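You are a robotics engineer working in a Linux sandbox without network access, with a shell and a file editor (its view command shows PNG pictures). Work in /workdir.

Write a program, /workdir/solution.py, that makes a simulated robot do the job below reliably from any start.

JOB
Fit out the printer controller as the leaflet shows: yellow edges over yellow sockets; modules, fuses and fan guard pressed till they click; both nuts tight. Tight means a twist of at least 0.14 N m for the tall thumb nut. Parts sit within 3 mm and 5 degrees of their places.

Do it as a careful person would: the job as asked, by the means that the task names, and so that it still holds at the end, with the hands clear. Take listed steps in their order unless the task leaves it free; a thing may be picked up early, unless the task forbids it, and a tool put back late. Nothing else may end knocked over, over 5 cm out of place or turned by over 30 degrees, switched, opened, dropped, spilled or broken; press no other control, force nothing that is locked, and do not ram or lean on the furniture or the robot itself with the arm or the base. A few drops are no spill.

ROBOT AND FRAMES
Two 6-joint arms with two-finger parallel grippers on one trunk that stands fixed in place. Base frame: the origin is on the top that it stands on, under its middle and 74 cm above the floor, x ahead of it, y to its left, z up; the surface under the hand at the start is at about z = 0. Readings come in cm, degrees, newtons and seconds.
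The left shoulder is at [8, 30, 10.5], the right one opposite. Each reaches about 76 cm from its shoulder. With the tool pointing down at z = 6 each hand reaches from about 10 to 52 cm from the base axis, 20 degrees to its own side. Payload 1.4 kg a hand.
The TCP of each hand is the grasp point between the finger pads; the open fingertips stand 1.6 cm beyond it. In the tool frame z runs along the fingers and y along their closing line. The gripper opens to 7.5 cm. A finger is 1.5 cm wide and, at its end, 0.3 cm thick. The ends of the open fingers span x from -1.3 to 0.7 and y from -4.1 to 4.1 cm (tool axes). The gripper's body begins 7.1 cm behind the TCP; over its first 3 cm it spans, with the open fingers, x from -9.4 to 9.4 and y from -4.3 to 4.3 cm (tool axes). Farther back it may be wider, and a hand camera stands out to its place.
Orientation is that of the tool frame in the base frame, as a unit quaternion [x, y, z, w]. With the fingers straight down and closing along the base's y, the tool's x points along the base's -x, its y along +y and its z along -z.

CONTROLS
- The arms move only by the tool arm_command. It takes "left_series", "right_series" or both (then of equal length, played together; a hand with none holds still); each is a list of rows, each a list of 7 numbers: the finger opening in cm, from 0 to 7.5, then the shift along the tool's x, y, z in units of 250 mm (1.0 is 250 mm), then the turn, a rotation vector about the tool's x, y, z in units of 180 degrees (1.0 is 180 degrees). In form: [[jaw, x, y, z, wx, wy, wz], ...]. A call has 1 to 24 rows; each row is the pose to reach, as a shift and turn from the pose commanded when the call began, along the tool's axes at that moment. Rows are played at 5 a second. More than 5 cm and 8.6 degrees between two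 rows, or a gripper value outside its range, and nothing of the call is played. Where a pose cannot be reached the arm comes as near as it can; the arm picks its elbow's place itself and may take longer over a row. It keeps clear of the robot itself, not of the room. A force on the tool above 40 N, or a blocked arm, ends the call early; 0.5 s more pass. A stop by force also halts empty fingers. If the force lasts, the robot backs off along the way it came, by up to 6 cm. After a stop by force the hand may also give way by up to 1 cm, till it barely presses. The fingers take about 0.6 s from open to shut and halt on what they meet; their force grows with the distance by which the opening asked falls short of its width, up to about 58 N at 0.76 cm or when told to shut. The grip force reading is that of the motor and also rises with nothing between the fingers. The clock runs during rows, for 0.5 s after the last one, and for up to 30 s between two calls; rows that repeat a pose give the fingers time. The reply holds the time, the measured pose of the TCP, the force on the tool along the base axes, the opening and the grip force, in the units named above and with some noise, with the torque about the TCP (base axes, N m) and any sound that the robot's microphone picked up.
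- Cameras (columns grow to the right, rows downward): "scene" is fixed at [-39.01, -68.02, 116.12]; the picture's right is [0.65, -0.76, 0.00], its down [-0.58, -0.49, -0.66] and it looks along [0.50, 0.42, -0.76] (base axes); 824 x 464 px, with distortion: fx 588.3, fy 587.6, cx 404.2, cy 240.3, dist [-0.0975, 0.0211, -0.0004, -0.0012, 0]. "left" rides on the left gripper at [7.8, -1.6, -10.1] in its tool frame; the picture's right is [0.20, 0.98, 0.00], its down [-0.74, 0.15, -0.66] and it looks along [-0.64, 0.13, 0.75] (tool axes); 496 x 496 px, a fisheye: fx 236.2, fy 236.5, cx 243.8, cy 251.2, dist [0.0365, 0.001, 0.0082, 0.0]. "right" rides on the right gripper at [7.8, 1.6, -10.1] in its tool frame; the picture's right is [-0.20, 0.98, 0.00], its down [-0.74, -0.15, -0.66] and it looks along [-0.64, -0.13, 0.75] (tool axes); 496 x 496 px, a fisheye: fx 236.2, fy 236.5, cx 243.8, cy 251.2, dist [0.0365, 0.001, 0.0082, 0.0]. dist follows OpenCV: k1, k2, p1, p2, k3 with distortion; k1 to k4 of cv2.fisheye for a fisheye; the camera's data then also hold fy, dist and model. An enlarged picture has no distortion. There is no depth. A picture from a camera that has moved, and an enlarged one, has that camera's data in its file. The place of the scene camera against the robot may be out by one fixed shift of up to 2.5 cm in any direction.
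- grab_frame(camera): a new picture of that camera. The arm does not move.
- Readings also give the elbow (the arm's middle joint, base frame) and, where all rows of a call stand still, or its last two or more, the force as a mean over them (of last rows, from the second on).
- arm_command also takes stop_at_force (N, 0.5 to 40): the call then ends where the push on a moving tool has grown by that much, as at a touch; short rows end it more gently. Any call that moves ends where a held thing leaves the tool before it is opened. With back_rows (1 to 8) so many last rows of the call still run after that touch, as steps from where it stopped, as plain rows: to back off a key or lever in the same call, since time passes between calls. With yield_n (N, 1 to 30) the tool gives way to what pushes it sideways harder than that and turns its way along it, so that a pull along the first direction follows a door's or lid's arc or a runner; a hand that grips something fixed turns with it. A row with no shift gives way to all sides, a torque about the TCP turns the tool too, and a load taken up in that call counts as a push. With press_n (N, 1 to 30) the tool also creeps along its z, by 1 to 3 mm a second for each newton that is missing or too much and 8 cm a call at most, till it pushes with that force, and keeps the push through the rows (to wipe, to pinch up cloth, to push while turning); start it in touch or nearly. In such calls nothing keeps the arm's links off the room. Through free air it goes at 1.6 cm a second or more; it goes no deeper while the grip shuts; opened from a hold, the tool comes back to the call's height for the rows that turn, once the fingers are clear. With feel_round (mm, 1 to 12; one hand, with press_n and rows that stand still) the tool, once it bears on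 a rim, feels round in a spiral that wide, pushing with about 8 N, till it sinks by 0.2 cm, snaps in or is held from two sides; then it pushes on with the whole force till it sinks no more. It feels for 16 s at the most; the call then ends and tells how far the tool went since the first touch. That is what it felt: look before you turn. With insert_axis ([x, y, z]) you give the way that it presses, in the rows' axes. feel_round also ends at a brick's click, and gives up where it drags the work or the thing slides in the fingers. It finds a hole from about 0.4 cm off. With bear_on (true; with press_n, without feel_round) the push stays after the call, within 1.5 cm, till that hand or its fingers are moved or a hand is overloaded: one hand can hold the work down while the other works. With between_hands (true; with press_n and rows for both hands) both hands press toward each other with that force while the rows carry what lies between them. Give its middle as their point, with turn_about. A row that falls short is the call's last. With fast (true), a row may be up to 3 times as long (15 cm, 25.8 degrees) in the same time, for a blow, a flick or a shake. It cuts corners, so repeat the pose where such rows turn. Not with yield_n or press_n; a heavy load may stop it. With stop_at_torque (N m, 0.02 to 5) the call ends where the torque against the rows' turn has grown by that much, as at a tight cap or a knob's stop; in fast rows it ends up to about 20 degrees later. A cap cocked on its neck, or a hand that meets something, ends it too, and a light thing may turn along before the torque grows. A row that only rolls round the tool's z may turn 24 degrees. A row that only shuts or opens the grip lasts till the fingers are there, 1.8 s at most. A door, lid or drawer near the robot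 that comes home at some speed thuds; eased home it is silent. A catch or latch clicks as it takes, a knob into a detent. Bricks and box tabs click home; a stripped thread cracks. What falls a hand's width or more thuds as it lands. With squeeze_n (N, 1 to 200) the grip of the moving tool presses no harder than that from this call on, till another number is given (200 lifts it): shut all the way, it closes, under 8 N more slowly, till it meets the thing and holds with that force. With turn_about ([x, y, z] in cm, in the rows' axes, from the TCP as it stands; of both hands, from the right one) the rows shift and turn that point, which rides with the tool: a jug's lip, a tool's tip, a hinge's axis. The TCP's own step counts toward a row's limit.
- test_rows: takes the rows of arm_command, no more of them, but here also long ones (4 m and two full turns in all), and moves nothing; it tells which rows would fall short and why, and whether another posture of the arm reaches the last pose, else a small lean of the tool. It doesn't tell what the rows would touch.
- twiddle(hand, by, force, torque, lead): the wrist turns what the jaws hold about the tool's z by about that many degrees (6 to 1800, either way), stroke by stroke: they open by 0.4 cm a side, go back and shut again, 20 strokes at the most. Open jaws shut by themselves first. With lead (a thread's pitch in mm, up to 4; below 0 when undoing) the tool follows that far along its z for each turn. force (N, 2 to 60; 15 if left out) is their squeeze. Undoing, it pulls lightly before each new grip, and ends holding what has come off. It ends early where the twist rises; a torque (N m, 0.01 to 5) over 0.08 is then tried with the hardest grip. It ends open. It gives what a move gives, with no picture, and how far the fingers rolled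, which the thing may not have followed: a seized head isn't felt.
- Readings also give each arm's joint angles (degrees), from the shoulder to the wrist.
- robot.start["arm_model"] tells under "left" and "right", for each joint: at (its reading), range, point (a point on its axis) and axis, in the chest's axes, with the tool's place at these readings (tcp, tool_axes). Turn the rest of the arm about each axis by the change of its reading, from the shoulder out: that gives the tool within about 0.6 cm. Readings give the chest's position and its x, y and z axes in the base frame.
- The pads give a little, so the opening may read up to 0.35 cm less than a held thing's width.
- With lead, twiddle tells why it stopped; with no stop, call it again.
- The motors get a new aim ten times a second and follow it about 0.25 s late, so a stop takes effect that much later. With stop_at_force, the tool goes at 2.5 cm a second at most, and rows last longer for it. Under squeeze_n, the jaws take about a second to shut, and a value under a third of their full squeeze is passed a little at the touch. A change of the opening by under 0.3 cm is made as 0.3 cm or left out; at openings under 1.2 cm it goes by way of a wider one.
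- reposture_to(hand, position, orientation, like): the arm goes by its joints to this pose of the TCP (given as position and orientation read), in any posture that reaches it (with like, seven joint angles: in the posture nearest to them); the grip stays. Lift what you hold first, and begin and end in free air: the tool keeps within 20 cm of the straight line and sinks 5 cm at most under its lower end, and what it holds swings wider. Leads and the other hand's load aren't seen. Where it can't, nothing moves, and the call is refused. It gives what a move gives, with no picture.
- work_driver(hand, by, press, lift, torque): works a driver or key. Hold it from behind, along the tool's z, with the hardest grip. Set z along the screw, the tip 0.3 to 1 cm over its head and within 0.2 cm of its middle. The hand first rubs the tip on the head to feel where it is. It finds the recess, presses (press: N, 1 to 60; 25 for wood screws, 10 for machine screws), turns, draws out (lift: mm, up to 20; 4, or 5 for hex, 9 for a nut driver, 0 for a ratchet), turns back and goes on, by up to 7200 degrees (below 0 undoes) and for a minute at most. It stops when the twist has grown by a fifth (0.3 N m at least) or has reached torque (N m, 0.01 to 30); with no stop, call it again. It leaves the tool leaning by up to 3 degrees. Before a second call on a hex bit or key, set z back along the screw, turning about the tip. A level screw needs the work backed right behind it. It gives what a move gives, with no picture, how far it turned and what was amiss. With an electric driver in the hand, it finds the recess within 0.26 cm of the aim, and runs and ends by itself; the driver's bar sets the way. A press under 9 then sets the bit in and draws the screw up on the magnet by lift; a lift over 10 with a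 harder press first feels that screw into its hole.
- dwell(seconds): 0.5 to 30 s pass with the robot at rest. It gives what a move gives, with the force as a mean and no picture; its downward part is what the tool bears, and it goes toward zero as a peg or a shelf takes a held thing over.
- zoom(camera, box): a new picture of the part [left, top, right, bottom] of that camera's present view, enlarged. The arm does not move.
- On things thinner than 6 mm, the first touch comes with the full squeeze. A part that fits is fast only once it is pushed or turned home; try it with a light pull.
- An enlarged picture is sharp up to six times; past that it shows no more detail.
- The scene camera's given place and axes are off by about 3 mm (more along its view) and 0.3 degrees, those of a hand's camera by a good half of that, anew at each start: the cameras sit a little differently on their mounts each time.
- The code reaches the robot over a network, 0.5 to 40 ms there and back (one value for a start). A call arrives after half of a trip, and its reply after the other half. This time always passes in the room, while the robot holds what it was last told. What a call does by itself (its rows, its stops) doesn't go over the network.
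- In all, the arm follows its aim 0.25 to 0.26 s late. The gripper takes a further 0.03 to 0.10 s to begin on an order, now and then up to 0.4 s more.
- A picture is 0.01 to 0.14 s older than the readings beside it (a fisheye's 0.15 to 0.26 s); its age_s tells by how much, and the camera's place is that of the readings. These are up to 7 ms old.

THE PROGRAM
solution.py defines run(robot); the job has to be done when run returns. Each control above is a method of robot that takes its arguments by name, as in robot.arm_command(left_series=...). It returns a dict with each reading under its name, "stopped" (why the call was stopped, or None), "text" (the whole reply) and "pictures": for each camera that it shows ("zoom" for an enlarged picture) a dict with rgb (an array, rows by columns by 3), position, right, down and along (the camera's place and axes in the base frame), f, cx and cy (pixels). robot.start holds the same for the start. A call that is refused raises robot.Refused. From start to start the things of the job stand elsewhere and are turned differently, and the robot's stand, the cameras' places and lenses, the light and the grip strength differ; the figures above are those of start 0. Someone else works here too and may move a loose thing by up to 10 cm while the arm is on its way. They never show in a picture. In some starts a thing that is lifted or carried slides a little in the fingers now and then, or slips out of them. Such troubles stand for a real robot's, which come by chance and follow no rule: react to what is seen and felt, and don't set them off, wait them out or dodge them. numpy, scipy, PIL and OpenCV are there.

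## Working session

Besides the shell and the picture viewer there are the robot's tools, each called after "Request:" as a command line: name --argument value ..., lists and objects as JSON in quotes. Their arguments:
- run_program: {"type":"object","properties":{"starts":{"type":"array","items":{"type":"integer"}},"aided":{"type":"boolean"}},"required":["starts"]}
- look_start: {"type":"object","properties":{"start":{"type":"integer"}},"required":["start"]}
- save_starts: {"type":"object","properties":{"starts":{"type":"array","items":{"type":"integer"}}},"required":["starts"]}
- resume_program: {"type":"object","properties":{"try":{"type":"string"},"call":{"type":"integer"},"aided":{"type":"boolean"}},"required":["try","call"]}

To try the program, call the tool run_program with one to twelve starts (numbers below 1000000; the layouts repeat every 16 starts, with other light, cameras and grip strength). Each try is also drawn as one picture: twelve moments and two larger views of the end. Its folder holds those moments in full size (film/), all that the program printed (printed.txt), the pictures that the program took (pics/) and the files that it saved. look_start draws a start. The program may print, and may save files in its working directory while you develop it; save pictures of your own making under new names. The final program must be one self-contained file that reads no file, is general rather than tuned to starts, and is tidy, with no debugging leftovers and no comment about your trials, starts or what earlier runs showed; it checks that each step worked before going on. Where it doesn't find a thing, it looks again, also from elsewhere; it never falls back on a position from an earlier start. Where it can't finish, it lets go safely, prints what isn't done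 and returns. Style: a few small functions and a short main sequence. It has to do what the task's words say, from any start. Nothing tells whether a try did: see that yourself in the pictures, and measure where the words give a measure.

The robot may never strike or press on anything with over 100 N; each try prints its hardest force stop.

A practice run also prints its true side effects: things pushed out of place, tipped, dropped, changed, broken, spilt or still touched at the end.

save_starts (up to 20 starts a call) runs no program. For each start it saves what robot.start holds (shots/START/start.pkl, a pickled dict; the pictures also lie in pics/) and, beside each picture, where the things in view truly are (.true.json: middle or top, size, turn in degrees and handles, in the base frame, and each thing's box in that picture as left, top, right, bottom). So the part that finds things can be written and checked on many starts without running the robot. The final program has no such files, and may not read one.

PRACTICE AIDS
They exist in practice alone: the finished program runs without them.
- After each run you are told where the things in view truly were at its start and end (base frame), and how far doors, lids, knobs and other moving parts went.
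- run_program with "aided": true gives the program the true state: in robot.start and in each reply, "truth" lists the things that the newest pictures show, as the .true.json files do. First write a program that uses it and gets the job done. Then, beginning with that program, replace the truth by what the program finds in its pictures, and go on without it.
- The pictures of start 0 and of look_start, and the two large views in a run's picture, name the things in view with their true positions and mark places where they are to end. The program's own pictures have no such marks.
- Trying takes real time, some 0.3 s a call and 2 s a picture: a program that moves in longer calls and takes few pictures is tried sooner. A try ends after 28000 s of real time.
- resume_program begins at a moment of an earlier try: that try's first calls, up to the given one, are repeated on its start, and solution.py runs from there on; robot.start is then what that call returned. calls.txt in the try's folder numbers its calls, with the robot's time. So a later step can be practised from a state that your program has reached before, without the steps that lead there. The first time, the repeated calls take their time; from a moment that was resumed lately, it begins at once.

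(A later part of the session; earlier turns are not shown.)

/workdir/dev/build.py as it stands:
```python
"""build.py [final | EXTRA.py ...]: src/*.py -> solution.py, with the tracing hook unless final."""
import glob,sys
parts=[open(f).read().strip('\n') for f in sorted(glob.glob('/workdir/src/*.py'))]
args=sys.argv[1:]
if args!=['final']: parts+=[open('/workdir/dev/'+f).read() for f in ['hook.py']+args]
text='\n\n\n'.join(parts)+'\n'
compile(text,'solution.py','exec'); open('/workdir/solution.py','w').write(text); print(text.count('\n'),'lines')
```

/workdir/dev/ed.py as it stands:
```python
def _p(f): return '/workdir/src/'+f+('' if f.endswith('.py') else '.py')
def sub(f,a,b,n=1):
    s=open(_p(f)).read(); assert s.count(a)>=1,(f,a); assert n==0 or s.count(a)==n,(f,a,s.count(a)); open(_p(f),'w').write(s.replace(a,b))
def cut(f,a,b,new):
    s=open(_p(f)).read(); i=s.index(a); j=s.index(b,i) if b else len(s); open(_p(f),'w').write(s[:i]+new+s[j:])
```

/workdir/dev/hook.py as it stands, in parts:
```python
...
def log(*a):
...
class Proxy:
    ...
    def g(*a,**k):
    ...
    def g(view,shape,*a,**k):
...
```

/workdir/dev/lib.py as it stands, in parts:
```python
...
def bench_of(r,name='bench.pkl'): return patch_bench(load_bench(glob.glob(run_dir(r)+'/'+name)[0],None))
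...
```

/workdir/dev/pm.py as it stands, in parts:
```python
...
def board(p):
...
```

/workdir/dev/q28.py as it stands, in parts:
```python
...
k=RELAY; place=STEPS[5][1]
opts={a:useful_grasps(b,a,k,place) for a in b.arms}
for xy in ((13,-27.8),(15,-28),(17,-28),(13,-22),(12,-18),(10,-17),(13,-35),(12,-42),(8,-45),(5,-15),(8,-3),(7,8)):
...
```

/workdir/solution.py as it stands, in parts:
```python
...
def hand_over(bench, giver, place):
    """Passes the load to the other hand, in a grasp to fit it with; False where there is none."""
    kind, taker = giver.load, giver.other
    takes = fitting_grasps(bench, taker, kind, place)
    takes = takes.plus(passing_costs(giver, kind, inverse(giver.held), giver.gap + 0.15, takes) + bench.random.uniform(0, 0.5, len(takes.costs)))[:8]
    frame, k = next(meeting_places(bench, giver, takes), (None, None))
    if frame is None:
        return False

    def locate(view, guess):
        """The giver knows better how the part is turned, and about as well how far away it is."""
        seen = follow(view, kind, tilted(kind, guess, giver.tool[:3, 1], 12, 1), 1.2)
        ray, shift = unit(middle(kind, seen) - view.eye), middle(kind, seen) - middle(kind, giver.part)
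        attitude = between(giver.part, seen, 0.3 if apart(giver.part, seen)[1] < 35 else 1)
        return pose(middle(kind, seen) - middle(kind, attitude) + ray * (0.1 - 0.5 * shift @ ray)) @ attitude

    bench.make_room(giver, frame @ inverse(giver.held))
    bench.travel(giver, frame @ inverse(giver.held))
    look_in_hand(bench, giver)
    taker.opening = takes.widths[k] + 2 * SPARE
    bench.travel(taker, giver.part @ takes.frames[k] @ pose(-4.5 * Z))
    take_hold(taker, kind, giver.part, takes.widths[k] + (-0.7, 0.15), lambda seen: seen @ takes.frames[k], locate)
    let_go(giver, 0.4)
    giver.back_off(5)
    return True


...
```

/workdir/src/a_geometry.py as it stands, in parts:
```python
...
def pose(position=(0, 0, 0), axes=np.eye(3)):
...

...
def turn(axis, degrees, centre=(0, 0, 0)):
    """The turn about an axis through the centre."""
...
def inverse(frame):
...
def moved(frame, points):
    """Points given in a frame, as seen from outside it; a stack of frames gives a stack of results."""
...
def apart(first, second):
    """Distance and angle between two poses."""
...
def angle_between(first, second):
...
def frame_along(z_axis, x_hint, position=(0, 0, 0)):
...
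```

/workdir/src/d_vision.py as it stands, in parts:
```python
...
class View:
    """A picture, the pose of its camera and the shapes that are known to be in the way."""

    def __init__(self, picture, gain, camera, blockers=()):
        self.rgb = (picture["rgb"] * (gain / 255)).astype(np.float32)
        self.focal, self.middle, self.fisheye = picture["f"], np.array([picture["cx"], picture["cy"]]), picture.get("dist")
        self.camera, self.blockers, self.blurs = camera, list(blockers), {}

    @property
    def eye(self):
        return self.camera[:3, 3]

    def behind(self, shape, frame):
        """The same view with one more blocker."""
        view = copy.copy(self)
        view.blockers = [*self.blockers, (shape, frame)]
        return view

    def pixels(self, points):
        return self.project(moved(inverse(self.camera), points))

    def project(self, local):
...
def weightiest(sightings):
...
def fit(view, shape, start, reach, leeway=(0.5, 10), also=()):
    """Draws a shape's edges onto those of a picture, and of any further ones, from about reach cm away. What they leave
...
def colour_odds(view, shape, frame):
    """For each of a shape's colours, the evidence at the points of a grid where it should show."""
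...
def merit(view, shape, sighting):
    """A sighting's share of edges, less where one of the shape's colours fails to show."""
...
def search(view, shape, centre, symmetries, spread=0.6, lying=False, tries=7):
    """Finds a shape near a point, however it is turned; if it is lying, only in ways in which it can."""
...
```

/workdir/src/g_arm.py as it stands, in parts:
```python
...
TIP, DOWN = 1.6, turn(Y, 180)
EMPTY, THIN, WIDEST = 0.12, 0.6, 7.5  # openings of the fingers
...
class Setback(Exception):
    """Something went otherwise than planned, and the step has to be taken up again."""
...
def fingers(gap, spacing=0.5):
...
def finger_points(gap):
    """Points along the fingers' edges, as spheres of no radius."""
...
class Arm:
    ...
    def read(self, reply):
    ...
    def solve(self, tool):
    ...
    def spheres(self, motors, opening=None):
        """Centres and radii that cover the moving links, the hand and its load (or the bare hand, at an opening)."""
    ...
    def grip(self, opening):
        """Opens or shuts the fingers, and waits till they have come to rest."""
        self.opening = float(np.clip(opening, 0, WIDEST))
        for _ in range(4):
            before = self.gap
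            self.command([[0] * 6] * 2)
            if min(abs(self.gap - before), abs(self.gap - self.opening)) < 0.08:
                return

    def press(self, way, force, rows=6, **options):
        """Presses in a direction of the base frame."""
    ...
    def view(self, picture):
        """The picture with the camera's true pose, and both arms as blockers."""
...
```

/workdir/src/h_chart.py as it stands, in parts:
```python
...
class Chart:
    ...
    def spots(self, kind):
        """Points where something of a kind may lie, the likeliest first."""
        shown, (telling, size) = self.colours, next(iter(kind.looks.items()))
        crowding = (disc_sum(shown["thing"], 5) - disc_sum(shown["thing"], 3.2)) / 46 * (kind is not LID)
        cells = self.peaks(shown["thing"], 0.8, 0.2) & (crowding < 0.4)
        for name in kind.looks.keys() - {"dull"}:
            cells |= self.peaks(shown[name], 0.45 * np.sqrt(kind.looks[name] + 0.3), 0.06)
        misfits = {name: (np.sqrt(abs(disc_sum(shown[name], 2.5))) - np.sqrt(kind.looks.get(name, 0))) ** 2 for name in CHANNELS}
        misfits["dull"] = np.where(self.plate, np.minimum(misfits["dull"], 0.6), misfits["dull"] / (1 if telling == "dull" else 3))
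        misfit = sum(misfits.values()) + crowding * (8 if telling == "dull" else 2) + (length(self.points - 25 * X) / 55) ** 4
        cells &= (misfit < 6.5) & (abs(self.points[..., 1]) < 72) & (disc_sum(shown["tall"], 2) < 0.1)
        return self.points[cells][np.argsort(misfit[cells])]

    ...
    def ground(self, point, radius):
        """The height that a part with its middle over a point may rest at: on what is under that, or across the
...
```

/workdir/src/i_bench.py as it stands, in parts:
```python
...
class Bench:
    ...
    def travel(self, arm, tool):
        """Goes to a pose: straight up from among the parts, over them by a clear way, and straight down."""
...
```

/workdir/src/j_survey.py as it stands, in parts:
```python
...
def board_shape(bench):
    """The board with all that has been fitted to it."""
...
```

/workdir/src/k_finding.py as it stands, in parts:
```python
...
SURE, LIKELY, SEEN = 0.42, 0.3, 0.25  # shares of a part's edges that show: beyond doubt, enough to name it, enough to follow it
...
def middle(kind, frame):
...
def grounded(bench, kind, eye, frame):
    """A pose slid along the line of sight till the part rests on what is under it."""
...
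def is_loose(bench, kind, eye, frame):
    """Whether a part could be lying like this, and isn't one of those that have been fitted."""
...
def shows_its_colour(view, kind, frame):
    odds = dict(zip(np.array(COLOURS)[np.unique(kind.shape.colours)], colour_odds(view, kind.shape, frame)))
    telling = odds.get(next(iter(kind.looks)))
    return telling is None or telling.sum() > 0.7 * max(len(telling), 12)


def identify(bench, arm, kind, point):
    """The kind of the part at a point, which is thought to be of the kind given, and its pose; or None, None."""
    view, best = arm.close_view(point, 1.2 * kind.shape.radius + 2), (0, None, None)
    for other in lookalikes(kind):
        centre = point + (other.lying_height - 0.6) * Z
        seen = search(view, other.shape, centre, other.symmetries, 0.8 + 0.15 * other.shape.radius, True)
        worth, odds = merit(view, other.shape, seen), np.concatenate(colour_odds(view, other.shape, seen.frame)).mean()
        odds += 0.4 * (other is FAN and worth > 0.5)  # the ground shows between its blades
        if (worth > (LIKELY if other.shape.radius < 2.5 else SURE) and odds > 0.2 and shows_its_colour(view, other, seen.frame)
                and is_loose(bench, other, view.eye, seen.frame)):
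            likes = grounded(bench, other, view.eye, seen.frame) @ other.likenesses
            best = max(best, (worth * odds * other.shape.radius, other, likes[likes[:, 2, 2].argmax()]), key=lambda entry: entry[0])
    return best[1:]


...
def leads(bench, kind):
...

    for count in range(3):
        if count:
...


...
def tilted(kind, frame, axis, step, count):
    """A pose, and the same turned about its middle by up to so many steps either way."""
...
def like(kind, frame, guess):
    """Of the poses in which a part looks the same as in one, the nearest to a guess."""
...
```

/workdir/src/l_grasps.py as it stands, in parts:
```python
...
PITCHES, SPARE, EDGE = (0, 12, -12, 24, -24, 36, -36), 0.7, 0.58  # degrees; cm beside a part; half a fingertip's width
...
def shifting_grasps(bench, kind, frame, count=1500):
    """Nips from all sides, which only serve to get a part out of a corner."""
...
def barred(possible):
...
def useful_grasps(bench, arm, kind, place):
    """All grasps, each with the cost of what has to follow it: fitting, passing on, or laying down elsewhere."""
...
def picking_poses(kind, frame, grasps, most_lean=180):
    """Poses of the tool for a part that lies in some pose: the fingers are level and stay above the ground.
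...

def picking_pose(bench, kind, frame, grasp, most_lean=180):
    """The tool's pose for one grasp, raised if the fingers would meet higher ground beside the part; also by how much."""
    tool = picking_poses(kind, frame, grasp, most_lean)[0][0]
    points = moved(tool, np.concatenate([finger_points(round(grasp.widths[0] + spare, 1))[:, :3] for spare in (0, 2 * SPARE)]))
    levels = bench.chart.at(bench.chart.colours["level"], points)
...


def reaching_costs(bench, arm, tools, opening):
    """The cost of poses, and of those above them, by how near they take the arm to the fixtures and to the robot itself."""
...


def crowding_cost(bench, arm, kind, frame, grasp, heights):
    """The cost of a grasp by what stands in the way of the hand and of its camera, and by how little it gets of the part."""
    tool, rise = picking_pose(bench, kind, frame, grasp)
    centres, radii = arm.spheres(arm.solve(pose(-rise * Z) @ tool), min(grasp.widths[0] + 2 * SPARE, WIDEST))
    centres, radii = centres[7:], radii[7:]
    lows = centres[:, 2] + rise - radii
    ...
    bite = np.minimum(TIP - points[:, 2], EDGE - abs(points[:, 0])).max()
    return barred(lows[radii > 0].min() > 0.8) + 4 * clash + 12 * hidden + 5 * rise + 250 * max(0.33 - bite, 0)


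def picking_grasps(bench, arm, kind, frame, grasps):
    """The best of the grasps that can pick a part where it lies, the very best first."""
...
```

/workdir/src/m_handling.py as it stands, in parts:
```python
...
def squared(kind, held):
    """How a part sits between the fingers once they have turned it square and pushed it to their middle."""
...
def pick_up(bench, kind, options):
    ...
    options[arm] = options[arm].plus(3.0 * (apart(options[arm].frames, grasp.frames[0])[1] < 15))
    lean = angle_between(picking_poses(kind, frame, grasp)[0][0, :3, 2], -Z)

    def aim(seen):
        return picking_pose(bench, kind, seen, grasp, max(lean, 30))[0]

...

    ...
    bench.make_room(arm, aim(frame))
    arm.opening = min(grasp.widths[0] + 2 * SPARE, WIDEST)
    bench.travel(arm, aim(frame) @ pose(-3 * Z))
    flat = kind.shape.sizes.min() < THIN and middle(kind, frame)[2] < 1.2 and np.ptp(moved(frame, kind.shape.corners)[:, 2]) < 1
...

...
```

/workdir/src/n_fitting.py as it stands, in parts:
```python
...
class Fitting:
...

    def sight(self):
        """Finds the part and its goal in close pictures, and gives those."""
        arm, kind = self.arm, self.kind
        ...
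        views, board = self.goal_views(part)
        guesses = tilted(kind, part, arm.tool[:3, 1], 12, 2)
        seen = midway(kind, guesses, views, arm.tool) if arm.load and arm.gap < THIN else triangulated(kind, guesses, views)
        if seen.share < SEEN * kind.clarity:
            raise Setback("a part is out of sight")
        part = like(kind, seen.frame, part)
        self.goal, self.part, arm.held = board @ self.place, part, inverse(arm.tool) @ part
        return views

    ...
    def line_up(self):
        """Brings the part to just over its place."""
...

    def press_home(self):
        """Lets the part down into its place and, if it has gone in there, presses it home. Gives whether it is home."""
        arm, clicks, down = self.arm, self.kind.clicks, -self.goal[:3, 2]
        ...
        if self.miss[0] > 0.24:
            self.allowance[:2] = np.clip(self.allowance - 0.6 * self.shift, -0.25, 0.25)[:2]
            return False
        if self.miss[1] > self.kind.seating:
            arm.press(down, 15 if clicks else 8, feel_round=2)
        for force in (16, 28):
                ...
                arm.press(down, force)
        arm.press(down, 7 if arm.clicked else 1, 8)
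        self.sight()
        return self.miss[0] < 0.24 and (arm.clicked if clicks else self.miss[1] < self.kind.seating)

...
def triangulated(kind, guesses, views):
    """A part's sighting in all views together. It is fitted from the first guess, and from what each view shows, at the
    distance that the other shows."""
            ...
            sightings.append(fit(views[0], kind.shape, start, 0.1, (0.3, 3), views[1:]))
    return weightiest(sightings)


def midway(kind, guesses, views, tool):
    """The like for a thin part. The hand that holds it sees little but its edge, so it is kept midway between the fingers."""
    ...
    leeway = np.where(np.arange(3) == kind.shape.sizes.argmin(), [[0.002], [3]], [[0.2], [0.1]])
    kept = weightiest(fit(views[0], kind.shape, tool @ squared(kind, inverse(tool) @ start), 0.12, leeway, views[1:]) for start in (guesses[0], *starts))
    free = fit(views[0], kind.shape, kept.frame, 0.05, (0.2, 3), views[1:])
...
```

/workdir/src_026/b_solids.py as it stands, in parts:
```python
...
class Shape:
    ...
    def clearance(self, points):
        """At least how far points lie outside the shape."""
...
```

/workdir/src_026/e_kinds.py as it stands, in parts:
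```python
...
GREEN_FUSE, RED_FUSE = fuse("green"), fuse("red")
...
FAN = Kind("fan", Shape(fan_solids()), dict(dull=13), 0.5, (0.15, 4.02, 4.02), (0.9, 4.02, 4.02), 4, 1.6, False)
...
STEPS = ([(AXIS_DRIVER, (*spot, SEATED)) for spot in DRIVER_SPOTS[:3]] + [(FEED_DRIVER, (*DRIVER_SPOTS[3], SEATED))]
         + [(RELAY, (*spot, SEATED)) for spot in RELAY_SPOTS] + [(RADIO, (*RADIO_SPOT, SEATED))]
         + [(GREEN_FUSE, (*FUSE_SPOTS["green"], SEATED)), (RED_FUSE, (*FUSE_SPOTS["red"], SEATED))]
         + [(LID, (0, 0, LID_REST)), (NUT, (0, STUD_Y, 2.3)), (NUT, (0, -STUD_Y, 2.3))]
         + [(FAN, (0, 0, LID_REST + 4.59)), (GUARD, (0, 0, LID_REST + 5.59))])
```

```bash
cd /workdir/dev; export OMP_NUM_THREADS=1 OPENBLAS_NUM_THREADS=1; rm -rf ../src_026; cp -r ../src /tmp/src_040; grep -n "def weightiest" -B16 -A4 ../src/d_vision.py; python - <<'EOF'
from ed import *
# identification
sub('k_finding','''        worth, odds = merit(view, other.shape, seen), np.concatenate(colour_odds(view, other.shape, seen.frame)).mean()
        odds += 0.4 * (other is FAN and worth > 0.5)  # the ground shows between its blades
        if (worth > (LIKELY if other.shape.radius < 2.5 else SURE) and odds > 0.2 and shows_its_colour(view, other, seen.frame)
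                and is_loose(bench, other, view.eye, seen.frame)):
            likes = grounded(bench, other, view.eye, seen.frame) @ other.likenesses
            best = max(best, (worth * odds * other.shape.radius, other, likes[likes[:, 2, 2].argmax()]), key=lambda entry: entry[0])
''','''        worth, least = (merit(view, other.shape, seen), LIKELY) if other.telling == "dull" else (seen.share, SEEN + 0.02)
        odds = np.concatenate(colour_odds(view, other.shape, seen.frame)).mean()
        odds += 0.4 * (other is FAN and worth > 0.5)  # the ground shows between its blades
        if (worth > (least if other.shape.radius < 2.5 else SURE) and odds > 0.2 and shows_its_colour(view, other, seen.frame)
                and is_loose(bench, other, view.eye, seen.frame)):
            likes = grounded(bench, other, view.eye, seen.frame) @ other.likenesses
            best = max(best, (odds * (worth * other.shape.radius) ** 2, other, likes[likes[:, 2, 2].argmax()]), key=lambda entry: entry[0])
''')
sub('k_finding','odds.get(next(iter(kind.looks)))','odds.get(kind.telling)')
sub('k_finding','for count in range(3):','for count in range(4):')
sub('e_kinds','''    @property
    def symmetries(self):''','''    @property
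    def telling(self):
        return next(iter(self.looks))

    @property
    def symmetries(self):''')
sub('h_chart','shown, (telling, size) = self.colours, next(iter(kind.looks.items()))','shown, dull = self.colours, kind.telling == "dull"')
sub('h_chart','(1 if telling == "dull" else 3)','(1 if dull else 3)')
sub('h_chart','(8 if telling == "dull" else 2)','(8 if dull else 2)')
# possible sightings only
sub('n_fitting','''    def sight(self):
''','''    def is_possible(self, frame):
        """Whether the part could be in a pose: it isn't sunk into the board, and while it is held it is between the fingers."""
        deepest = moved(inverse(self.arm.tool) @ frame, self.kind.shape.corners)[:, 2].min()
        return (middle(self.kind, frame) - middle(self.kind, self.goal))[2] > -0.7 and (deepest < TIP + 0.2 or not self.arm.load)

    def likeliest(self, sightings):
        sightings = [seen for seen in sightings if self.is_possible(seen.frame)]
        if not sightings:
            raise Setback("a part is out of sight")
        return weightiest(sightings)

    def sight(self):
''')
sub('n_fitting','''        guesses = tilted(kind, part, arm.tool[:3, 1], 12, 2)
        seen = midway(kind, guesses, views, arm.tool) if arm.load and arm.gap < THIN else triangulated(kind, guesses, views)
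''','''        self.goal, guesses = board @ self.place, tilted(kind, part, arm.tool[:3, 1], 12, 2)
        if arm.load and arm.gap < THIN:
            seen = eased(kind, self.likeliest(midway(kind, guesses, views, arm.tool)), views)
        else:
            seen = self.likeliest(triangulated(kind, guesses, views))
''')
sub('n_fitting','''        part = like(kind, seen.frame, part)
        self.goal, self.part, arm.held = board @ self.place, part, inverse(arm.tool) @ part
''','''        self.part = like(kind, seen.frame, part)
        arm.held = inverse(arm.tool) @ self.part
''')
sub('n_fitting','''    """A part's sighting in all views together. It is fitted''','''    """A part's sightings in all views together. It is fitted''')
sub('n_fitting','''    return weightiest(sightings)


def midway''','''    return sightings


def midway''')
cut('n_fitting','    kept = weightiest(fit(',None,'''    return [fit(views[0], kind.shape, tool @ squared(kind, inverse(tool) @ start), 0.12, leeway, views[1:]) for start in (guesses[0], *starts)]


def eased(kind, kept, views):
    """A sighting that was kept midway, or a free one that lies close to it and is better."""
    free = fit(views[0], kind.shape, kept.frame, 0.05, (0.2, 3), views[1:])
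    return weightiest([kept, free]) if apart(free.frame, kept.frame)[0] < 0.11 else kept
''')
# narrower opening
sub('l_grasps','''def picking_pose(bench, kind, frame, grasp, most_lean=180):''','''def picking_pose(bench, kind, frame, grasp, opening, most_lean=180):''')
sub('l_grasps','''finger_points(round(grasp.widths[0] + spare, 1))[:, :3] for spare in (0, 2 * SPARE)]))''','''finger_points(round(gap, 1))[:, :3] for gap in (grasp.widths[0], opening)]))''')
sub('l_grasps','''def reaching_costs(''','''def opening_for(bench, kind, frame, grasp):
    """How wide the fingers are opened for a grasp: less wide where that keeps them off higher ground."""
    wide, narrow = np.minimum(grasp.widths[0] + (2 * SPARE, SPARE), WIDEST)
    rise = picking_pose(bench, kind, frame, grasp, wide)[1]
    return narrow if rise > 0.2 and picking_pose(bench, kind, frame, grasp, narrow)[1] < rise - 0.2 else wide


def reaching_costs(''')
sub('l_grasps','''    tool, rise = picking_pose(bench, kind, frame, grasp)
    centres, radii = arm.spheres(arm.solve(pose(-rise * Z) @ tool), min(grasp.widths[0] + 2 * SPARE, WIDEST))
''','''    opening = opening_for(bench, kind, frame, grasp)
    tool, rise = picking_pose(bench, kind, frame, grasp, opening)
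    centres, radii = arm.spheres(arm.solve(pose(-rise * Z) @ tool), opening)
''')
sub('l_grasps','''    return barred(lows[radii > 0].min() > 0.8) + 4 * clash + 12 * hidden + 5 * rise + 250 * max(0.33 - bite, 0)''','''    narrowing = grasp.widths[0] + 2 * SPARE - opening
    return barred(lows[radii > 0].min() > 0.8) + 4 * clash + 12 * hidden + 5 * rise + 4 * narrowing + 250 * max(0.33 - bite, 0)''')
sub('m_handling','''    lean = angle_between(picking_poses(kind, frame, grasp)[0][0, :3, 2], -Z)
''','''    lean, opening = angle_between(picking_poses(kind, frame, grasp)[0][0, :3, 2], -Z), opening_for(bench, kind, frame, grasp)
''')
sub('m_handling','picking_pose(bench, kind, seen, grasp, max(lean, 30))[0]','picking_pose(bench, kind, seen, grasp, opening, max(lean, 30))[0]')
sub('m_handling','    arm.opening = min(grasp.widths[0] + 2 * SPARE, WIDEST)\n    bench.travel(arm, aim','    arm.opening = opening\n    bench.travel(arm, aim')
EOF
cat > q29.py <<'E'
from lib import *
b=bench_of('040_start334','bench8_*'); k=RED_FUSE; place=STEPS[8][1]; print(b.board[:3,3],b.board[:3,0])
opts={a:useful_grasps(b,a,k,place) for a in b.arms}
def show_pick(fr):
    out=[]
    for a in b.arms:
        t=time.time(); g=picking_grasps(b,a,k,fr,opts[a]+shifting_grasps(b,k,fr))
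        if len(g.costs):
            o=opening_for(b,k,fr,g[:1]); T,r=picking_pose(b,k,fr,g[:1],o); out.append('%s c%.1f w%.2f o%.2f rise %.2f z%s y%s t%.1f'%(a.side[0],g.costs[0],g.widths[0],o,r,T[:3,2].round(1),T[:3,1].round(1),time.time()-t))
    print(middle(k,fr).round(1),out)
for o,z in (((31.28,-28.99,.65),(-.21,-.98,0)),((30.93,-29.14,.65),(-.21,-.97,0)),((31.86,-28.62,.65),(-.08,-.99,0)),((32.07,-28.4,.65),(-.1,-.99,0))):
    show_pick(frame_along(np.array(z),Z,np.array(o)))
E
python q29.py
```

```text
155-        pull = np.column_stack([normals, -(normals * points[:, :2]).sum(1) / points[:, 2]]) @ local[:3, :3]
156-        pull *= self.view.focal / points[:, 2:]
157-        return np.hstack([pull, np.cross(self.points - pivot, pull)])
158-
159-
160-@dataclass
161-class Sighting:
162-    frame: np.ndarray
163-    share: float = 0.0  # of the edge points that should show, how many were found
164-    count: int = 0
165-
166-    @property
167-    def weight(self):
168-        return (self.share - 0.12) * self.count
169-
170-
171:def weightiest(sightings):
172-    return max(sightings, key=lambda sighting: sighting.weight)
173-
174-
175-def fit(view, shape, start, reach, leeway=(0.5, 10), also=()):
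[ 34.05 -20.09   0.  ] [ 1. -0.  0.]
[ 31.1 -29.9   0.6] ['l c77.3 w2.12 o2.82 rise 0.00 z[ 0.1 -0.7 -0.7] y[1.  0.2 0. ] t0.3', 'r c37.8 w1.90 o2.60 rise 0.00 z[ 0.1  0.6 -0.8] y[ 1.  -0.2  0. ] t0.6']
[ 30.7 -30.1   0.6] ['l c60.2 w2.19 o2.89 rise 0.00 z[ 0.2 -0.7 -0.7] y[1.  0.3 0. ] t0.1', 'r c32.7 w1.90 o3.30 rise 0.06 z[ 0.1  0.4 -0.9] y[ 1.  -0.2  0. ] t0.3']
[ 31.8 -29.6   0.6] ['l c302.4 w2.06 o2.76 rise 1.31 z[ 0.1 -0.7 -0.7] y[1.  0.2 0. ] t0.1', 'r c185.4 w2.13 o3.53 rise 0.81 z[ 0.3  0.6 -0.8] y[ 0.9 -0.5 -0. ] t1.1']
[ 32.  -29.3   0.6] ['l c313.0 w2.23 o3.63 rise 1.37 z[ 0.5 -0.5 -0.7] y[ 0.7  0.7 -0. ] t0.1', 'r c284.1 w1.90 o2.60 rise 1.41 z[ 0.1  0.6 -0.8] y[-1.   0.1  0. ] t1.2']
```

```bash
cd /workdir/dev; export OMP_NUM_THREADS=1 OPENBLAS_NUM_THREADS=1; cat > q30.py <<'E'
from lib import *
run,step=sys.argv[1],int(sys.argv[2])
b=bench_of(run,'bench%d_*'%step); k,place=STEPS[step]; sh=board_shape(b); R=np.random.default_rng(1)
opts={a:useful_grasps(b,a,k,place) for a in b.arms}
atts=[turn(Y,90),turn(Y,-90)]+([turn(X,90),turn(X,-90),turn(X,180)] if k.shape.sizes.min()>1 else [])
for zone in ('plate','inside'):
    res=[]
    while len(res)<24:
        xy=R.uniform((-8,-12),(8,12)); inside=(abs(xy)<(5.4,7.9)).all()
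        if inside!=(zone=='inside'): continue
        fr=turn(Z,R.uniform(0,360))@atts[R.integers(len(atts))]@pose(-k.shape.centre); fr=pose((*xy,0))@fr
        for z in np.arange(.42,4,.1):
            f=pose((z-moved(fr,k.shape.corners)[:,2].min())*Z)@fr
            if sh.clearance(moved(f,k.shape.points)).min()>0: break
        if zone=='plate' and z>.5: continue
        f=b.board@f
        c=min(picking_grasps(b,a,k,f,opts[a]+shifting_grasps(b,k,f)).costs.min(initial=999) for a in b.arms); res.append((c,xy.round(1),round(z,1)))
    print(k.name,zone,sorted(int(r[0]) for r in res),[(tuple(r[1].tolist()),float(r[2])) for r in res if r[0]>60])
E
(python q30.py 040_start334 8; python q30.py 040_start312 2) > /tmp/a.txt 2>&1 & (python q30.py 040_start313 7; python q30.py 040_start313 5) > /tmp/b.txt 2>&1; wait; cat /tmp/a.txt /tmp/b.txt
```

```text
red fuse plate [5, 5, 6, 6, 9, 15, 16, 16, 17, 30, 30, 30, 30, 30, 30, 30, 33, 33, 33, 33, 33, 33, 35, 37] []
red fuse inside [15, 15, 15, 15, 18, 21, 23, 30, 30, 30, 30, 30, 30, 30, 30, 33, 33, 33, 36, 37, 41, 42, 42, 46] []
axis driver plate [6, 6, 7, 7, 7, 7, 7, 8, 8, 8, 9, 9, 9, 9, 10, 10, 11, 11, 11, 12, 12, 12, 15, 34] []
axis driver inside [7, 7, 7, 7, 7, 7, 7, 7, 7, 8, 8, 8, 8, 8, 9, 9, 9, 9, 9, 9, 9, 9, 13, 13] []
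green fuse plate [5, 5, 5, 5, 5, 6, 6, 6, 6, 6, 6, 6, 6, 6, 6, 9, 9, 14, 14, 14, 14, 16, 22, 37] []
green fuse inside [5, 5, 5, 5, 5, 5, 6, 6, 6, 6, 6, 7, 9, 9, 9, 14, 15, 15, 15, 36, 36, 36, 41, 88] [((-0.1, 0.5), 1.4)]
relay plate [5, 5, 6, 6, 6, 6, 6, 7, 7, 7, 8, 8, 8, 8, 8, 8, 8, 9, 9, 9, 10, 11, 11, 33] []
relay inside [5, 5, 5, 6, 6, 6, 6, 6, 6, 7, 7, 7, 7, 8, 8, 8, 8, 9, 9, 10, 10, 12, 15, 35] []
```

```bash
cd /workdir/dev; export OMP_NUM_THREADS=1 OPENBLAS_NUM_THREADS=1; python - <<'EOF'
from ed import *
sub('n_fitting','''    def press_home(self):
        """Lets the part down into its place and, if it has gone in there, presses it home. Gives whether it is home."""''','''    def allow_for(self, drift):
        self.allowance[:2] = np.clip(self.allowance - drift, -0.25, 0.25)[:2]

    def press_home(self, spiral):
        """Lets the part down into its place, feeling round for it if need be, and presses it home. Gives whether it is home."""''')
sub('n_fitting','''            self.allowance[:2] = np.clip(self.allowance - 0.6 * self.shift, -0.25, 0.25)[:2]
''','''            self.allow_for(0.6 * self.shift)
''')
sub('n_fitting','feel_round=2)','feel_round=spiral)')
sub('n_fitting','''        arm.press(down, 7 if arm.clicked else 1, 8)
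''','''        if not arm.clicked:
            self.allow_for(-0.008 * arm.force @ self.goal[:3, :3])
        arm.press(down, 7 if arm.clicked else 1, 8)
''')
sub('n_fitting','''        for _ in range(4):
            self.line_up()
            if self.press_home():''','''        for spiral in (2, 3, 4, 4):
            self.line_up()
            if self.press_home(spiral):''')
EOF
grep -n "press_home\|triangulated\|midway\|picking_pose" r_*.py *.py | grep -v "^q" | cut -c1-160 | head; cat res; ./res 040_start334 8 '[8]'
```

```text
r_full.py:1:TRACED+='find strays inspect identify pick_up close_in take_hold look_in_hand hand_over lay_down fetch chart_anew Bench.park Fitting.carry_out Fitti
r_pick.py:1:TRACED+='find strays inspect identify pick_up close_in take_hold look_in_hand hand_over lay_down fetch chart_anew Bench.park Fitting.carry_out Fitti
far.py:16:        g=useful_grasps(b,arm,kind,place); tools,sunk,skew=picking_poses(kind,F,g,3.0); steep=angle_between(tools[...,:3,2],-Z)
far2.py:9:            T,rise=picking_pose(b,kind,F,g[[k]]); q=arm.solve(T)
n4.py:6:    a.load=kind; a.gap=1.8; a.held=inverse(picking_pose(b,kind,T,g[[k]])[0])@T; t=time.time()
p3.py:10:T,sunk,skew=picking_poses(k,F,g,3.); st=angle_between(T[:,:3,2],-Z); ok=(st<42)&(skew<36)&(a.slack(T)>4)
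r_full.py:1:TRACED+='find strays inspect identify pick_up close_in take_hold look_in_hand hand_over lay_down fetch chart_anew Bench.park Fitting.carry_out Fitti
r_pick.py:1:TRACED+='find strays inspect identify pick_up close_in take_hold look_in_hand hand_over lay_down fetch chart_anew Bench.park Fitting.carry_out Fitti
s5.py:10:            T,rise=picking_pose(b,kind,F,g[[k]]); q=arm.solve(T); P=moved(inverse(T)@F,kind.shape.points)
t1.py:6:    g=shifting_grasps(b,kind,F); tools,sunk,skew=picking_poses(kind,F,g,3.0); steep=angle_between(tools[...,:3,2],-Z)
#!/bin/bash
# usage: res RUN STEP [steps to do, python list] : builds a solution that resumes from that bench; prints the call number
cd /workdir; f=$(ls runs/$1/bench$2_*.pkl | tail -1); c=${f##*_}; c=${c%.pkl}
cat > dev/r_res.py <<EOT
def _resumed(robot):
    bench=load_bench('/workdir/$f',robot); Dev.calls=$c; Dev.limit=$c+${4:-400}
    for a in bench.arms: a.read(robot.start)
    try:
        for n in ${3:-range(len(bench.fitted),14)}: do_step(bench,*STEPS[n])
    except (Setback,DeadEnd) as e: print('stopped',e)
    clear_hands(bench)
def run(robot): dev_run(robot,_resumed)
EOT
python dev/build.py r_full.py r_res.py; echo call $c
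2427 lines
call 539
```

Request:
resume_program --try "040_start334" --call 539

```text
start 334: the program ran to its end; ended at 1617 s after 339 calls; force stops 0; side effects: none; picture: runs/041_start334/film.png
truly, at the start (base frame, cm): controller lid middle [48.0, -58.5, 3.1], turned -17.0 degrees; cooling fan middle [12.8, -62.6, 0.5], turned -134.0 degrees; axis driver middle [20.8, -12.4, 0.7], turned 16.0 degrees; axis driver middle [16.6, 10.6, 0.7], turned -149.0 degrees; axis driver middle [35.7, 16.1, 1.3], turned -103.0 degrees; feed driver middle [29.1, -35.3, 0.7], turned 176.0 degrees; heater relay middle [39.1, 24.4, 0.8], turned 103.0 degrees; heater relay middle [41.9, -16.5, 1.2], turned -5.0 degrees; radio module middle [51.8, 23.6, 0.8], turned -58.0 degrees; red fuse middle [54.6, 12.5, 0.2], turned -105.0 degrees; green fuse middle [35.2, 21.4, 0.2], turned -21.0 degrees; fan guard middle [39.8, -40.6, 0.4], turned -57.0 degrees; tall thumb nut middle [18.1, -53.1, 1.0], turned -38.0 degrees; tall thumb nut middle [27.5, -43.8, 1.0], turned -115.0 degrees; filament carton middle [63.0, 40.0, 10.3], turned -87.0 degrees; fuse holder middle [46.0, 7.0, 0.6], turned -90.0 degrees
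truly, at the end (base frame, cm): controller lid middle [48.0, -58.5, 3.1], turned -17.0 degrees; cooling fan middle [12.8, -62.6, 0.5], turned -134.0 degrees; axis driver middle [36.6, -14.6, 2.7], turned -90.0 degrees; axis driver middle [36.6, -21.8, 2.7], turned -90.0 degrees; axis driver middle [36.6, -18.2, 2.7], turned -90.0 degrees; feed driver middle [36.6, -25.4, 2.7], turned -90.0 degrees; heater relay middle [31.6, -14.6, 2.6], turned -90.0 degrees; heater relay middle [31.6, -18.2, 2.6], turned -90.0 degrees; radio module middle [31.7, -21.9, 2.2], turned -90.0 degrees; red fuse middle [33.0, -25.6, 2.4], turned 90.0 degrees; green fuse middle [30.4, -25.7, 2.4], turned 90.0 degrees; fan guard middle [39.8, -40.6, 0.4], turned -57.0 degrees; tall thumb nut middle [18.1, -53.1, 1.0], turned -38.0 degrees; tall thumb nut middle [27.5, -43.8, 1.0], turned -115.0 degrees; filament carton middle [63.0, 40.0, 10.3], turned -87.0 degrees; parts pad middle [32.0, 6.1, 0.3], turned -86.0 degrees
041_start334 t 1616 real 740 calls 878
```

```bash
cd /workdir/dev; ./lg 041_start334 539 900 1 150 2>/dev/null | grep -v "miss.* \(0\.[789]\|\.[789]\|1\.\|2\.\)[0-9]*\] " | head -90
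```

```text
539 STEP 8
539 inspect left red fuse [54. 13. .6]
543 = identify (red fuse, [55.38 12.23 .09
553 SETBACK the fingers didnt meet a part
553 inspect left red fuse [54.48 12.48 .33]
556 = identify (red fuse, [57.41 11.09 .07
568 hand_over left (-1.00, -5.60, 1.53)
568 lay_down left
573 inspect left red fuse [18.36 .87 .6]
576 = identify (red fuse, [19.36 .29 .32
587 hand_over left (-1.00, -5.60, 1.53)
605 r 13 j.00 g.00 f41 p [43.83 -7.45 10.6] F [1 -1 -1] stopped in row 10 (right hand) the
605 SETBACK a part has slipped out
607 inspect right red fuse [45.55 -7.48 .6]
610 = identify (None, None)
616 inspect left red fuse [26.25 51.25 .6]
619 = identify (None, None)
619 inspect left red fuse [25.25 54. .6]
622 = identify (None, None)
622 inspect left red fuse [24. 63.5 .6]
625 = identify (None, None)
625 inspect right red fuse [27.5 -44.5 .6]
628 = identify (None, None)
628 inspect left red fuse [27.75 60.5 .6]
631 = identify (None, None)
631 inspect left red fuse [34.5 50.5 .6]
634 = identify (None, None)
634 inspect right red fuse [18. -53.75 .6]
637 = identify (None, None)
637 chart_anew
668 inspect left red fuse [50.25 8.25 .6]
672 = identify (red fuse, [49.39 7.47 .06
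682 SETBACK the fingers didnt meet a part
682 inspect left red fuse [50.23 7.9 .33]
685 = identify (red fuse, [49.28 7.73 .20
696 SETBACK the fingers didnt meet a part
696 inspect left red fuse [50.12 8.15 .42]
699 = identify (red fuse, [51.27 7.38 .27
710 hand_over left (-1.00, -5.60, 1.53)
728 r 14 j.00 g.00 f42 p [40.82 -18.59 11.3] F [2 2 0] stopped in row 4 (right hand) the
728 SETBACK a part has slipped out
730 inspect right red fuse [41.5 -19.05 .6]
733 = identify (None, None)
739 inspect right red fuse [42. -16.25 .6]
742 = identify (red fuse, [42.41 -15.07 .52
759 SETBACK the fingers didnt meet a part
759 inspect right red fuse [42.44 -16. .68]
762 = identify (red fuse, [43.51 -14.93 .14
776 r 2 j.00 g.00 f42 p [43.64 -15.42 2.08] F [1 0 3] stopped in row 2 (right hand) the
778 SETBACK the fingers didnt meet a part
778 inspect right red fuse [43.52 -15.87 .43]
781 = identify (red fuse, [44.03 -14.77 .09
792 hand_over right (-1.00, -5.60, 1.53)
792 lay_down right
797 inspect left red fuse [16.32 5.69 .6]
801 = identify (red fuse, [15.65 6.02 .06
813 hand_over left (-1.00, -5.60, 1.53)
833 SETBACK the fingers didnt meet a part
835 hand_over left (-1.00, -5.60, 1.53)
868 miss [.09 -.1 .6] [-1.8 -1.9 -.8] v2
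869 r 6 press_n 15, feel_round 2 j.00 g.37 f55 p [33.14 -25.83 5.1] F [-2 0 4] the right tool went since the first touch [.03, -.02, -.61] | heard sna
872 miss [.08 -.09 -.04] [-.6 -1.3 -.8] v2
876 miss [-.02 -.03 -.05] [.1 .8 -0.] v2
```

```bash
cd /workdir/dev; for r in "544 553" "673 682" "686 696" "743 759" "763 778"; do ./lg 041_start334 $r 3 150 2>/dev/null | grep -v "~ search\|take_stock\|inspect\|SETBACK\|= ident"| cut -c1-130; echo; done
```

```text
544 l 14 j3.38 g3.38 f0 p [54.86 14.01 4.7] F [-5 1 0]
544 take_hold left red fuse [55.38 12.23 .09 z(-.96 .27 .05)] [.98 2.88] True
545 ~ track red fuse <[55.30 12.08 -.14 z(-.96 .27 -.01)] .59>
546 l 6 j3.38 g3.38 f0 p [54.65 13.79 3.45] F [1 0 0]
547 ~ track red fuse <[55.39 12.34 -.19 z(-.96 .27 -.01)] .62>
548 l 7 j3.38 g3.38 f0 p [54.89 12.9 1.95] F [-4 0 0]
549 l 6 j3.38 g3.38 f0 p [54.82 13.08 1.86] F [6 0 3]
549 = close_in [55.42 12.29 .22 z(-.96 .27 -.01)]
550 l 5 press_n 1 j3.38 g3.38 f0 p [54.82 13.08 1.87] F [4 0 3]
551 l 2 j.00 g.00 f42 p [54.92 13.2 1.96] F [0 0 1]
552 l 2 j3.38 g3.41 f0 p [54.8 13.2 1.84] F [2 0 2]
553 l 7 j3.38 g3.41 f0 p [55.02 14.97 5.64] F [-4 0 -1]

673 l 14 j3.30 g3.29 f0 p [49.04 6.8 4.81] F [-4 3 -1]
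673 take_hold left red fuse [49.39 7.47 .06 z(.89 .45 .07)] [.9 2.8] True
674 ~ track red fuse <[49.56 7.53 -.10 z(.89 .45 .06)] .63>
675 l 6 j3.30 g3.29 f0 p [49.25 7.18 3.25] F [-5 2 0]
676 ~ track red fuse <[49.61 7.71 -.08 z(.89 .45 .06)] .62>
677 l 7 j3.30 g3.29 f0 p [49.21 7.52 2.02] F [0 -1 14]
678 l 4 press_n 1 j3.30 g3.29 f0 p [49.2 7.38 2.28] F [0 0 2]
678 = close_in [49.44 7.60 .10 z(.89 .45 .06)]
679 l 5 press_n 1 j3.30 g3.29 f0 p [49.2 7.35 2.29] F [-2 0 1]
680 l 2 j.00 g.00 f42 p [49.56 7.41 2.47] F [-4 2 0]
681 l 2 j3.30 g3.29 f0 p [49.53 7.36 2.52] F [0 0 0]
682 l 7 j3.30 g3.29 f0 p [48.52 6.79 6.34] F [4 -2 2]

686 l 24 j3.30 g3.29 f0 p [42.93 8.3 12.34] F [-2 2 0]
687 l 23 j3.30 g3.29 f0 p [47.22 6.53 4.55] F [0 1 1]
687 take_hold left red fuse [49.28 7.73 .20 z(.89 .45 .02)] [.9 2.8] True
688 ~ track red fuse <[49.49 7.58 .26 z(.88 .46 .10)] .60>
688 ~ track red fuse <[49.49 7.59 .19 z(.89 .45 .12)] .65>
689 l 6 j3.30 g3.29 f0 p [48.19 6.74 3.32] F [-1 0 1]
690 ~ track red fuse <[49.44 7.55 .21 z(.89 .45 .06)] .67>
691 l 7 j3.30 g3.32 f0 p [49.42 7.42 2.7] F [-2 -1 8]
692 l 6 j3.30 g3.32 f0 p [49.42 7.39 2.71] F [1 -1 9]
692 = close_in [49.44 7.55 .21 z(.89 .45 .06)]
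693 l 5 press_n 1 j3.30 g3.29 f0 p [49.42 7.32 2.86] F [1 0 4]
694 l 2 j.00 g.00 f42 p [49.29 7.39 2.83] F [-1 1 3]
695 l 2 j3.30 g3.29 f0 p [49.32 7.1 2.85] F [0 0 4]
696 l 7 j3.30 g3.29 f0 p [46.75 5.89 5.32] F [0 0 -2]

743 r 11 j3.30 g3.29 f0 p [42.45 -15.01 5.31] F [-2 -1 -1]
743 take_hold right red fuse [42.41 -15.07 .52 z(.03 -1.00 -.04)] [1.2 2.8] False
744 ~ track red fuse <[42.47 -15.05 .16 z(.03 -1.00 .02)] .59>
744 ~ track red fuse <[42.47 -15.05 .17 z(.03 -1.00 .02)] .59>
745 r 6 j3.30 g3.29 f0 p [42.42 -14.69 4.07] F [-2 -2 0]
746 ~ track red fuse <[42.37 -15.00 .28 z(.03 -1.00 .01)] .57>
746 ~ track red fuse <[42.37 -15.00 .28 z(.03 -1.00 .01)] .56>
747 r 7 j3.30 g3.29 f0 p [42.5 -14.89 2.4] F [1 0 0]
748 r 6 j3.30 g3.29 f0 p [42.32 -14.79 2.38] F [0 0 0]
748 = close_in [42.36 -15.06 .39 z(.03 -1.00 .01)]
749 r 2 j.00 g.00 f42 p [42.31 -14.83 2.43] F [-1 0 0]
750 r 2 j3.30 g3.29 f0 p [42.19 -14.93 2.35] F [2 1 0]
751 r 6 j3.30 g3.29 f0 p [42.36 -14.72 2.05] F [-3 -2 4]
752 r 2 j.00 g.00 f43 p [42.38 -14.68 2.04] F [-1 -1 4]
753 r 2 j3.30 g3.29 f0 p [42.07 -14.73 2.04] F [-2 0 4]
754 r 6 j3.30 g3.29 f0 p [42.13 -14.88 1.96] F [-1 1 12]
755 r 6 j3.30 g3.32 f0 p [42.11 -14.83 1.91] F [0 2 18]
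756 r 4 press_n 1 j3.30 g3.29 f0 p [42.49 -14.51 2.19] F [-3 -1 0]
757 r 2 j.00 g.00 f42 p [42.79 -14.23 2.3] F [-3 -1 0]
758 r 2 j3.30 g3.29 f0 p [42.82 -14.17 2.27] F [1 0 1]
759 r 7 j3.30 g3.29 f0 p [42.75 -14.27 6.38] F [0 0 -1]

763 r 13 j3.27 g3.29 f0 p [40.36 -17.48 10.18] F [-2 -1 -1]
764 r 13 j3.27 g3.29 f0 p [43.75 -15.62 4.9] F [-1 -1 0]
764 take_hold right red fuse [43.51 -14.93 .14 z(.00 -1.00 .10)] [.88 2.77] True
765 ~ track red fuse <[43.55 -15.19 .26 z(-.01 -1.00 .04)] .56>
766 r 6 j3.27 g3.29 f0 p [43.98 -15.85 3.52] F [-2 -1 -1]
767 ~ track red fuse <[43.48 -15.23 .24 z(-.01 -1.00 .04)] .51>
768 r 6 j3.27 g3.29 f0 p [43.5 -15.81 3.17] F [4 1 1]
769 ~ track red fuse <[43.51 -15.06 .28 z(-.01 -1.00 .04)] .53>
770 r 6 j3.27 g3.29 f0 p [43.59 -15.53 3.43] F [2 0 -1]
771 ~ track red fuse <[43.52 -15.01 .38 z(-.01 -1.00 .04)] .51>
772 r 7 j3.27 g3.29 f0 p [43.71 -15.41 1.91] F [-1 0 1]
773 r 6 j3.27 g3.29 f0 p [43.62 -15.64 1.76] F [-3 -1 0]
773 = close_in [43.54 -15.01 .34 z(-.01 -1.00 .04)]
774 r 5 press_n 1 j3.27 g3.29 f0 p [43.66 -15.63 1.72] F [-2 0 1]
775 r 2 j.00 g1.77 f55 p [43.62 -15.62 1.67] F [4 2 5]
776 r 2 j.00 g.00 f42 p [43.64 -15.42 2.08] F [1 0 3] stopped in row 2 (right hand) the held thing left the tool
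777 r 2 j3.27 g3.29 f0 p [43.61 -15.35 2.09] F [1 0 1]
778 r 7 j3.27 g3.29 f0 p [43.81 -15.72 6.16] F [-2 0 0]
```

```bash
cd /workdir/dev; ./lg 040_start324 640 675 2 170 2>/dev/null | cut -c1-170
```

```text
640 hand_over left (-1.00, -5.60, 1.53)
641 l 15 j.00 g1.79 f53 p [23.49 -9.73 13.69] F [1 -2 0]
642 l 15 j.00 g1.79 f54 p [18.63 -4.64 17.66] F [0 0 0]
644 r 22 j3.30 g3.30 f0 p [15.01 -10.06 17.02] F [1 0 2]
644 take_hold right red fuse [19.01 -6.18 13.89 z(-.77 -.39 .51)] [1.2 2.05]
646 r 9 j3.30 g3.30 f0 p [16.92 -8.43 16.12] F [-2 2 1]
648 r 6 j3.30 g3.30 f0 p [16.87 -8.67 16.52] F [1 -1 -1]
650 r 7 j3.30 g3.30 f0 p [18.4 -7.94 15.85] F [-1 0 1]
651 r 6 j3.30 g3.30 f0 p [18.1 -7.73 15.96] F [1 -2 -2]
652 r 2 j.00 g.00 f40 p [18.05 -7.69 15.95] F [-1 0 -1]
653 r 2 j3.30 g3.30 f0 p [17.93 -7.63 15.94] F [-1 1 1]
654 r 6 j3.30 g3.30 f0 p [18.56 -7.77 15.6] F [0 0 0]
655 r 6 j3.30 g3.30 f0 p [18.46 -7.64 15.73] F [0 1 1]
656 r 2 j.00 g2.02 f54 p [18.38 -7.55 15.69] F [1 -1 -2]
657 r 2 j.00 g2.02 f54 p [18.38 -7.55 15.69] F [1 0 -1]
658 l 2 j2.86 g2.83 f0 p [18.67 -4.69 17.9] F [4 -2 1]
659 l 9 j2.86 g2.83 f0 p [20.46 -1.8 20.68] F [-27 -24 1]
660 hand_over right (-1.00, -5.60, 1.53)
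661 l 23 j2.86 g2.86 f0 p [20.55 -1.34 20.55] F [-1 0 -1] heard thud | stopped in row 2 (left hand) the force on the tool passed its limit at 49 N (the readings are from
661 SETBACK stopped in row 2 (left hand) the force on the tool passed its limit at 49 N (the readings are from after the stop) (hand on the other arm)
661 take_stock
662 r 2 j.00 g.00 f41 p [19. -4.55 18.42] F [0 1 0]
663 r 2 j1.70 g1.71 f0 p [19.03 -4.53 18.5] F [-1 1 0]
663 inspect right red fuse [19.13 -2.81 .6]
664 l 23 j2.86 g2.86 f0 p [26.52 39.96 22.66] F [1 0 1]
665 r 17 j1.70 g1.71 f0 p [21.48 -4.51 11.28] F [-1 -2 -1]
667 = identify (None, None)
667 strays red fuse
668 r 19 j1.70 g1.71 f0 p [26.96 -39.37 21.34] F [1 0 0]
669 l 18 j2.86 g2.86 f0 p [36.82 10.52 11.59] F [-3 0 -1]
671 = strays ()
671 strays red fuse
672 l 11 j2.86 g2.86 f0 p [36.72 5.9 14.02] F [0 1 1]
674 = strays ()
674 inspect right red fuse [15.5 -4.75 .6]
675 l 20 j2.86 g2.86 f0 p [27.19 40.1 22.59] F [0 0 2]
```

```bash
cd /workdir/runs; python - <<'E'
import re,glob,collections
C=collections.defaultdict(list)
for f in glob.glob('034_*/log.txt')+glob.glob('040_*/log.txt'):
    L=open(f).read().split('\n'); cur=None
    for l in L:
        m=re.search(r"take_hold (\w+) '?([a-z ]+).*\[\s*(-?[\d.]+)\s+([\d.]+)\s*\]\s*$",l)
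        if m and '=' not in l: cur=(m[1][0],m[2].strip(),round(float(m[4])-.15,2)); gap=None; continue
        if cur:
            m=re.search(r'\. arm (\w) .*jaw ([\d.]+) gap ([\d.]+)',l)
            if m and m[1]==cur[0] and float(m[2])==0: gap=float(m[3])
            elif m and m[1]!=cur[0] and gap: C[cur[1:]].append(round(gap-cur[2],2)); cur=None
            if 'SETBACK' in l: cur=None
for k,v in sorted(C.items()): print(k,len(v),sorted(v)[:2],sorted(v)[-4:])
E
```

```text
('axis driver', 1.07) 67 [-0.13, -0.13] [-0.08, -0.07, -0.06, -0.05]
('axis driver', 1.4) 5 [-0.12, -0.12] [-0.12, -0.11, -0.1, -0.1]
('feed driver', 1.07) 23 [-0.13, -0.12] [-0.08, -0.08, -0.08, -0.08]
('green fuse', 0.5) 22 [-0.12, -0.12] [-0.08, -0.08, -0.08, -0.07]
('radio', 2.89) 2 [-0.11, -0.11] [-0.11, -0.11]
('red fuse', 0.5) 21 [-0.13, -0.12] [-0.08, -0.08, -0.08, -0.08]
('red fuse', 1.9) 2 [-0.11, 0.12] [-0.11, 0.12]
('relay', 1.56) 45 [-0.12, -0.12] [-0.08, -0.08, -0.08, -0.06]
('relay', 1.87) 4 [-0.1, -0.1] [-0.1, -0.1, -0.09, -0.07]
('thumb nut', 1.92) 40 [-0.2, -0.19] [-0.14, -0.14, -0.13, -0.13]
```

```bash
cd /workdir/dev; python - <<'EOF'
from ed import *
sub('m_handling','takes.widths[k] + (-0.7, 0.15)','takes.widths[k] + (-0.7, 0.03)')
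EOF
cd ..; python dev/build.py r_full.py; python -m py_compile solution.py
```

```text
2416 lines
```

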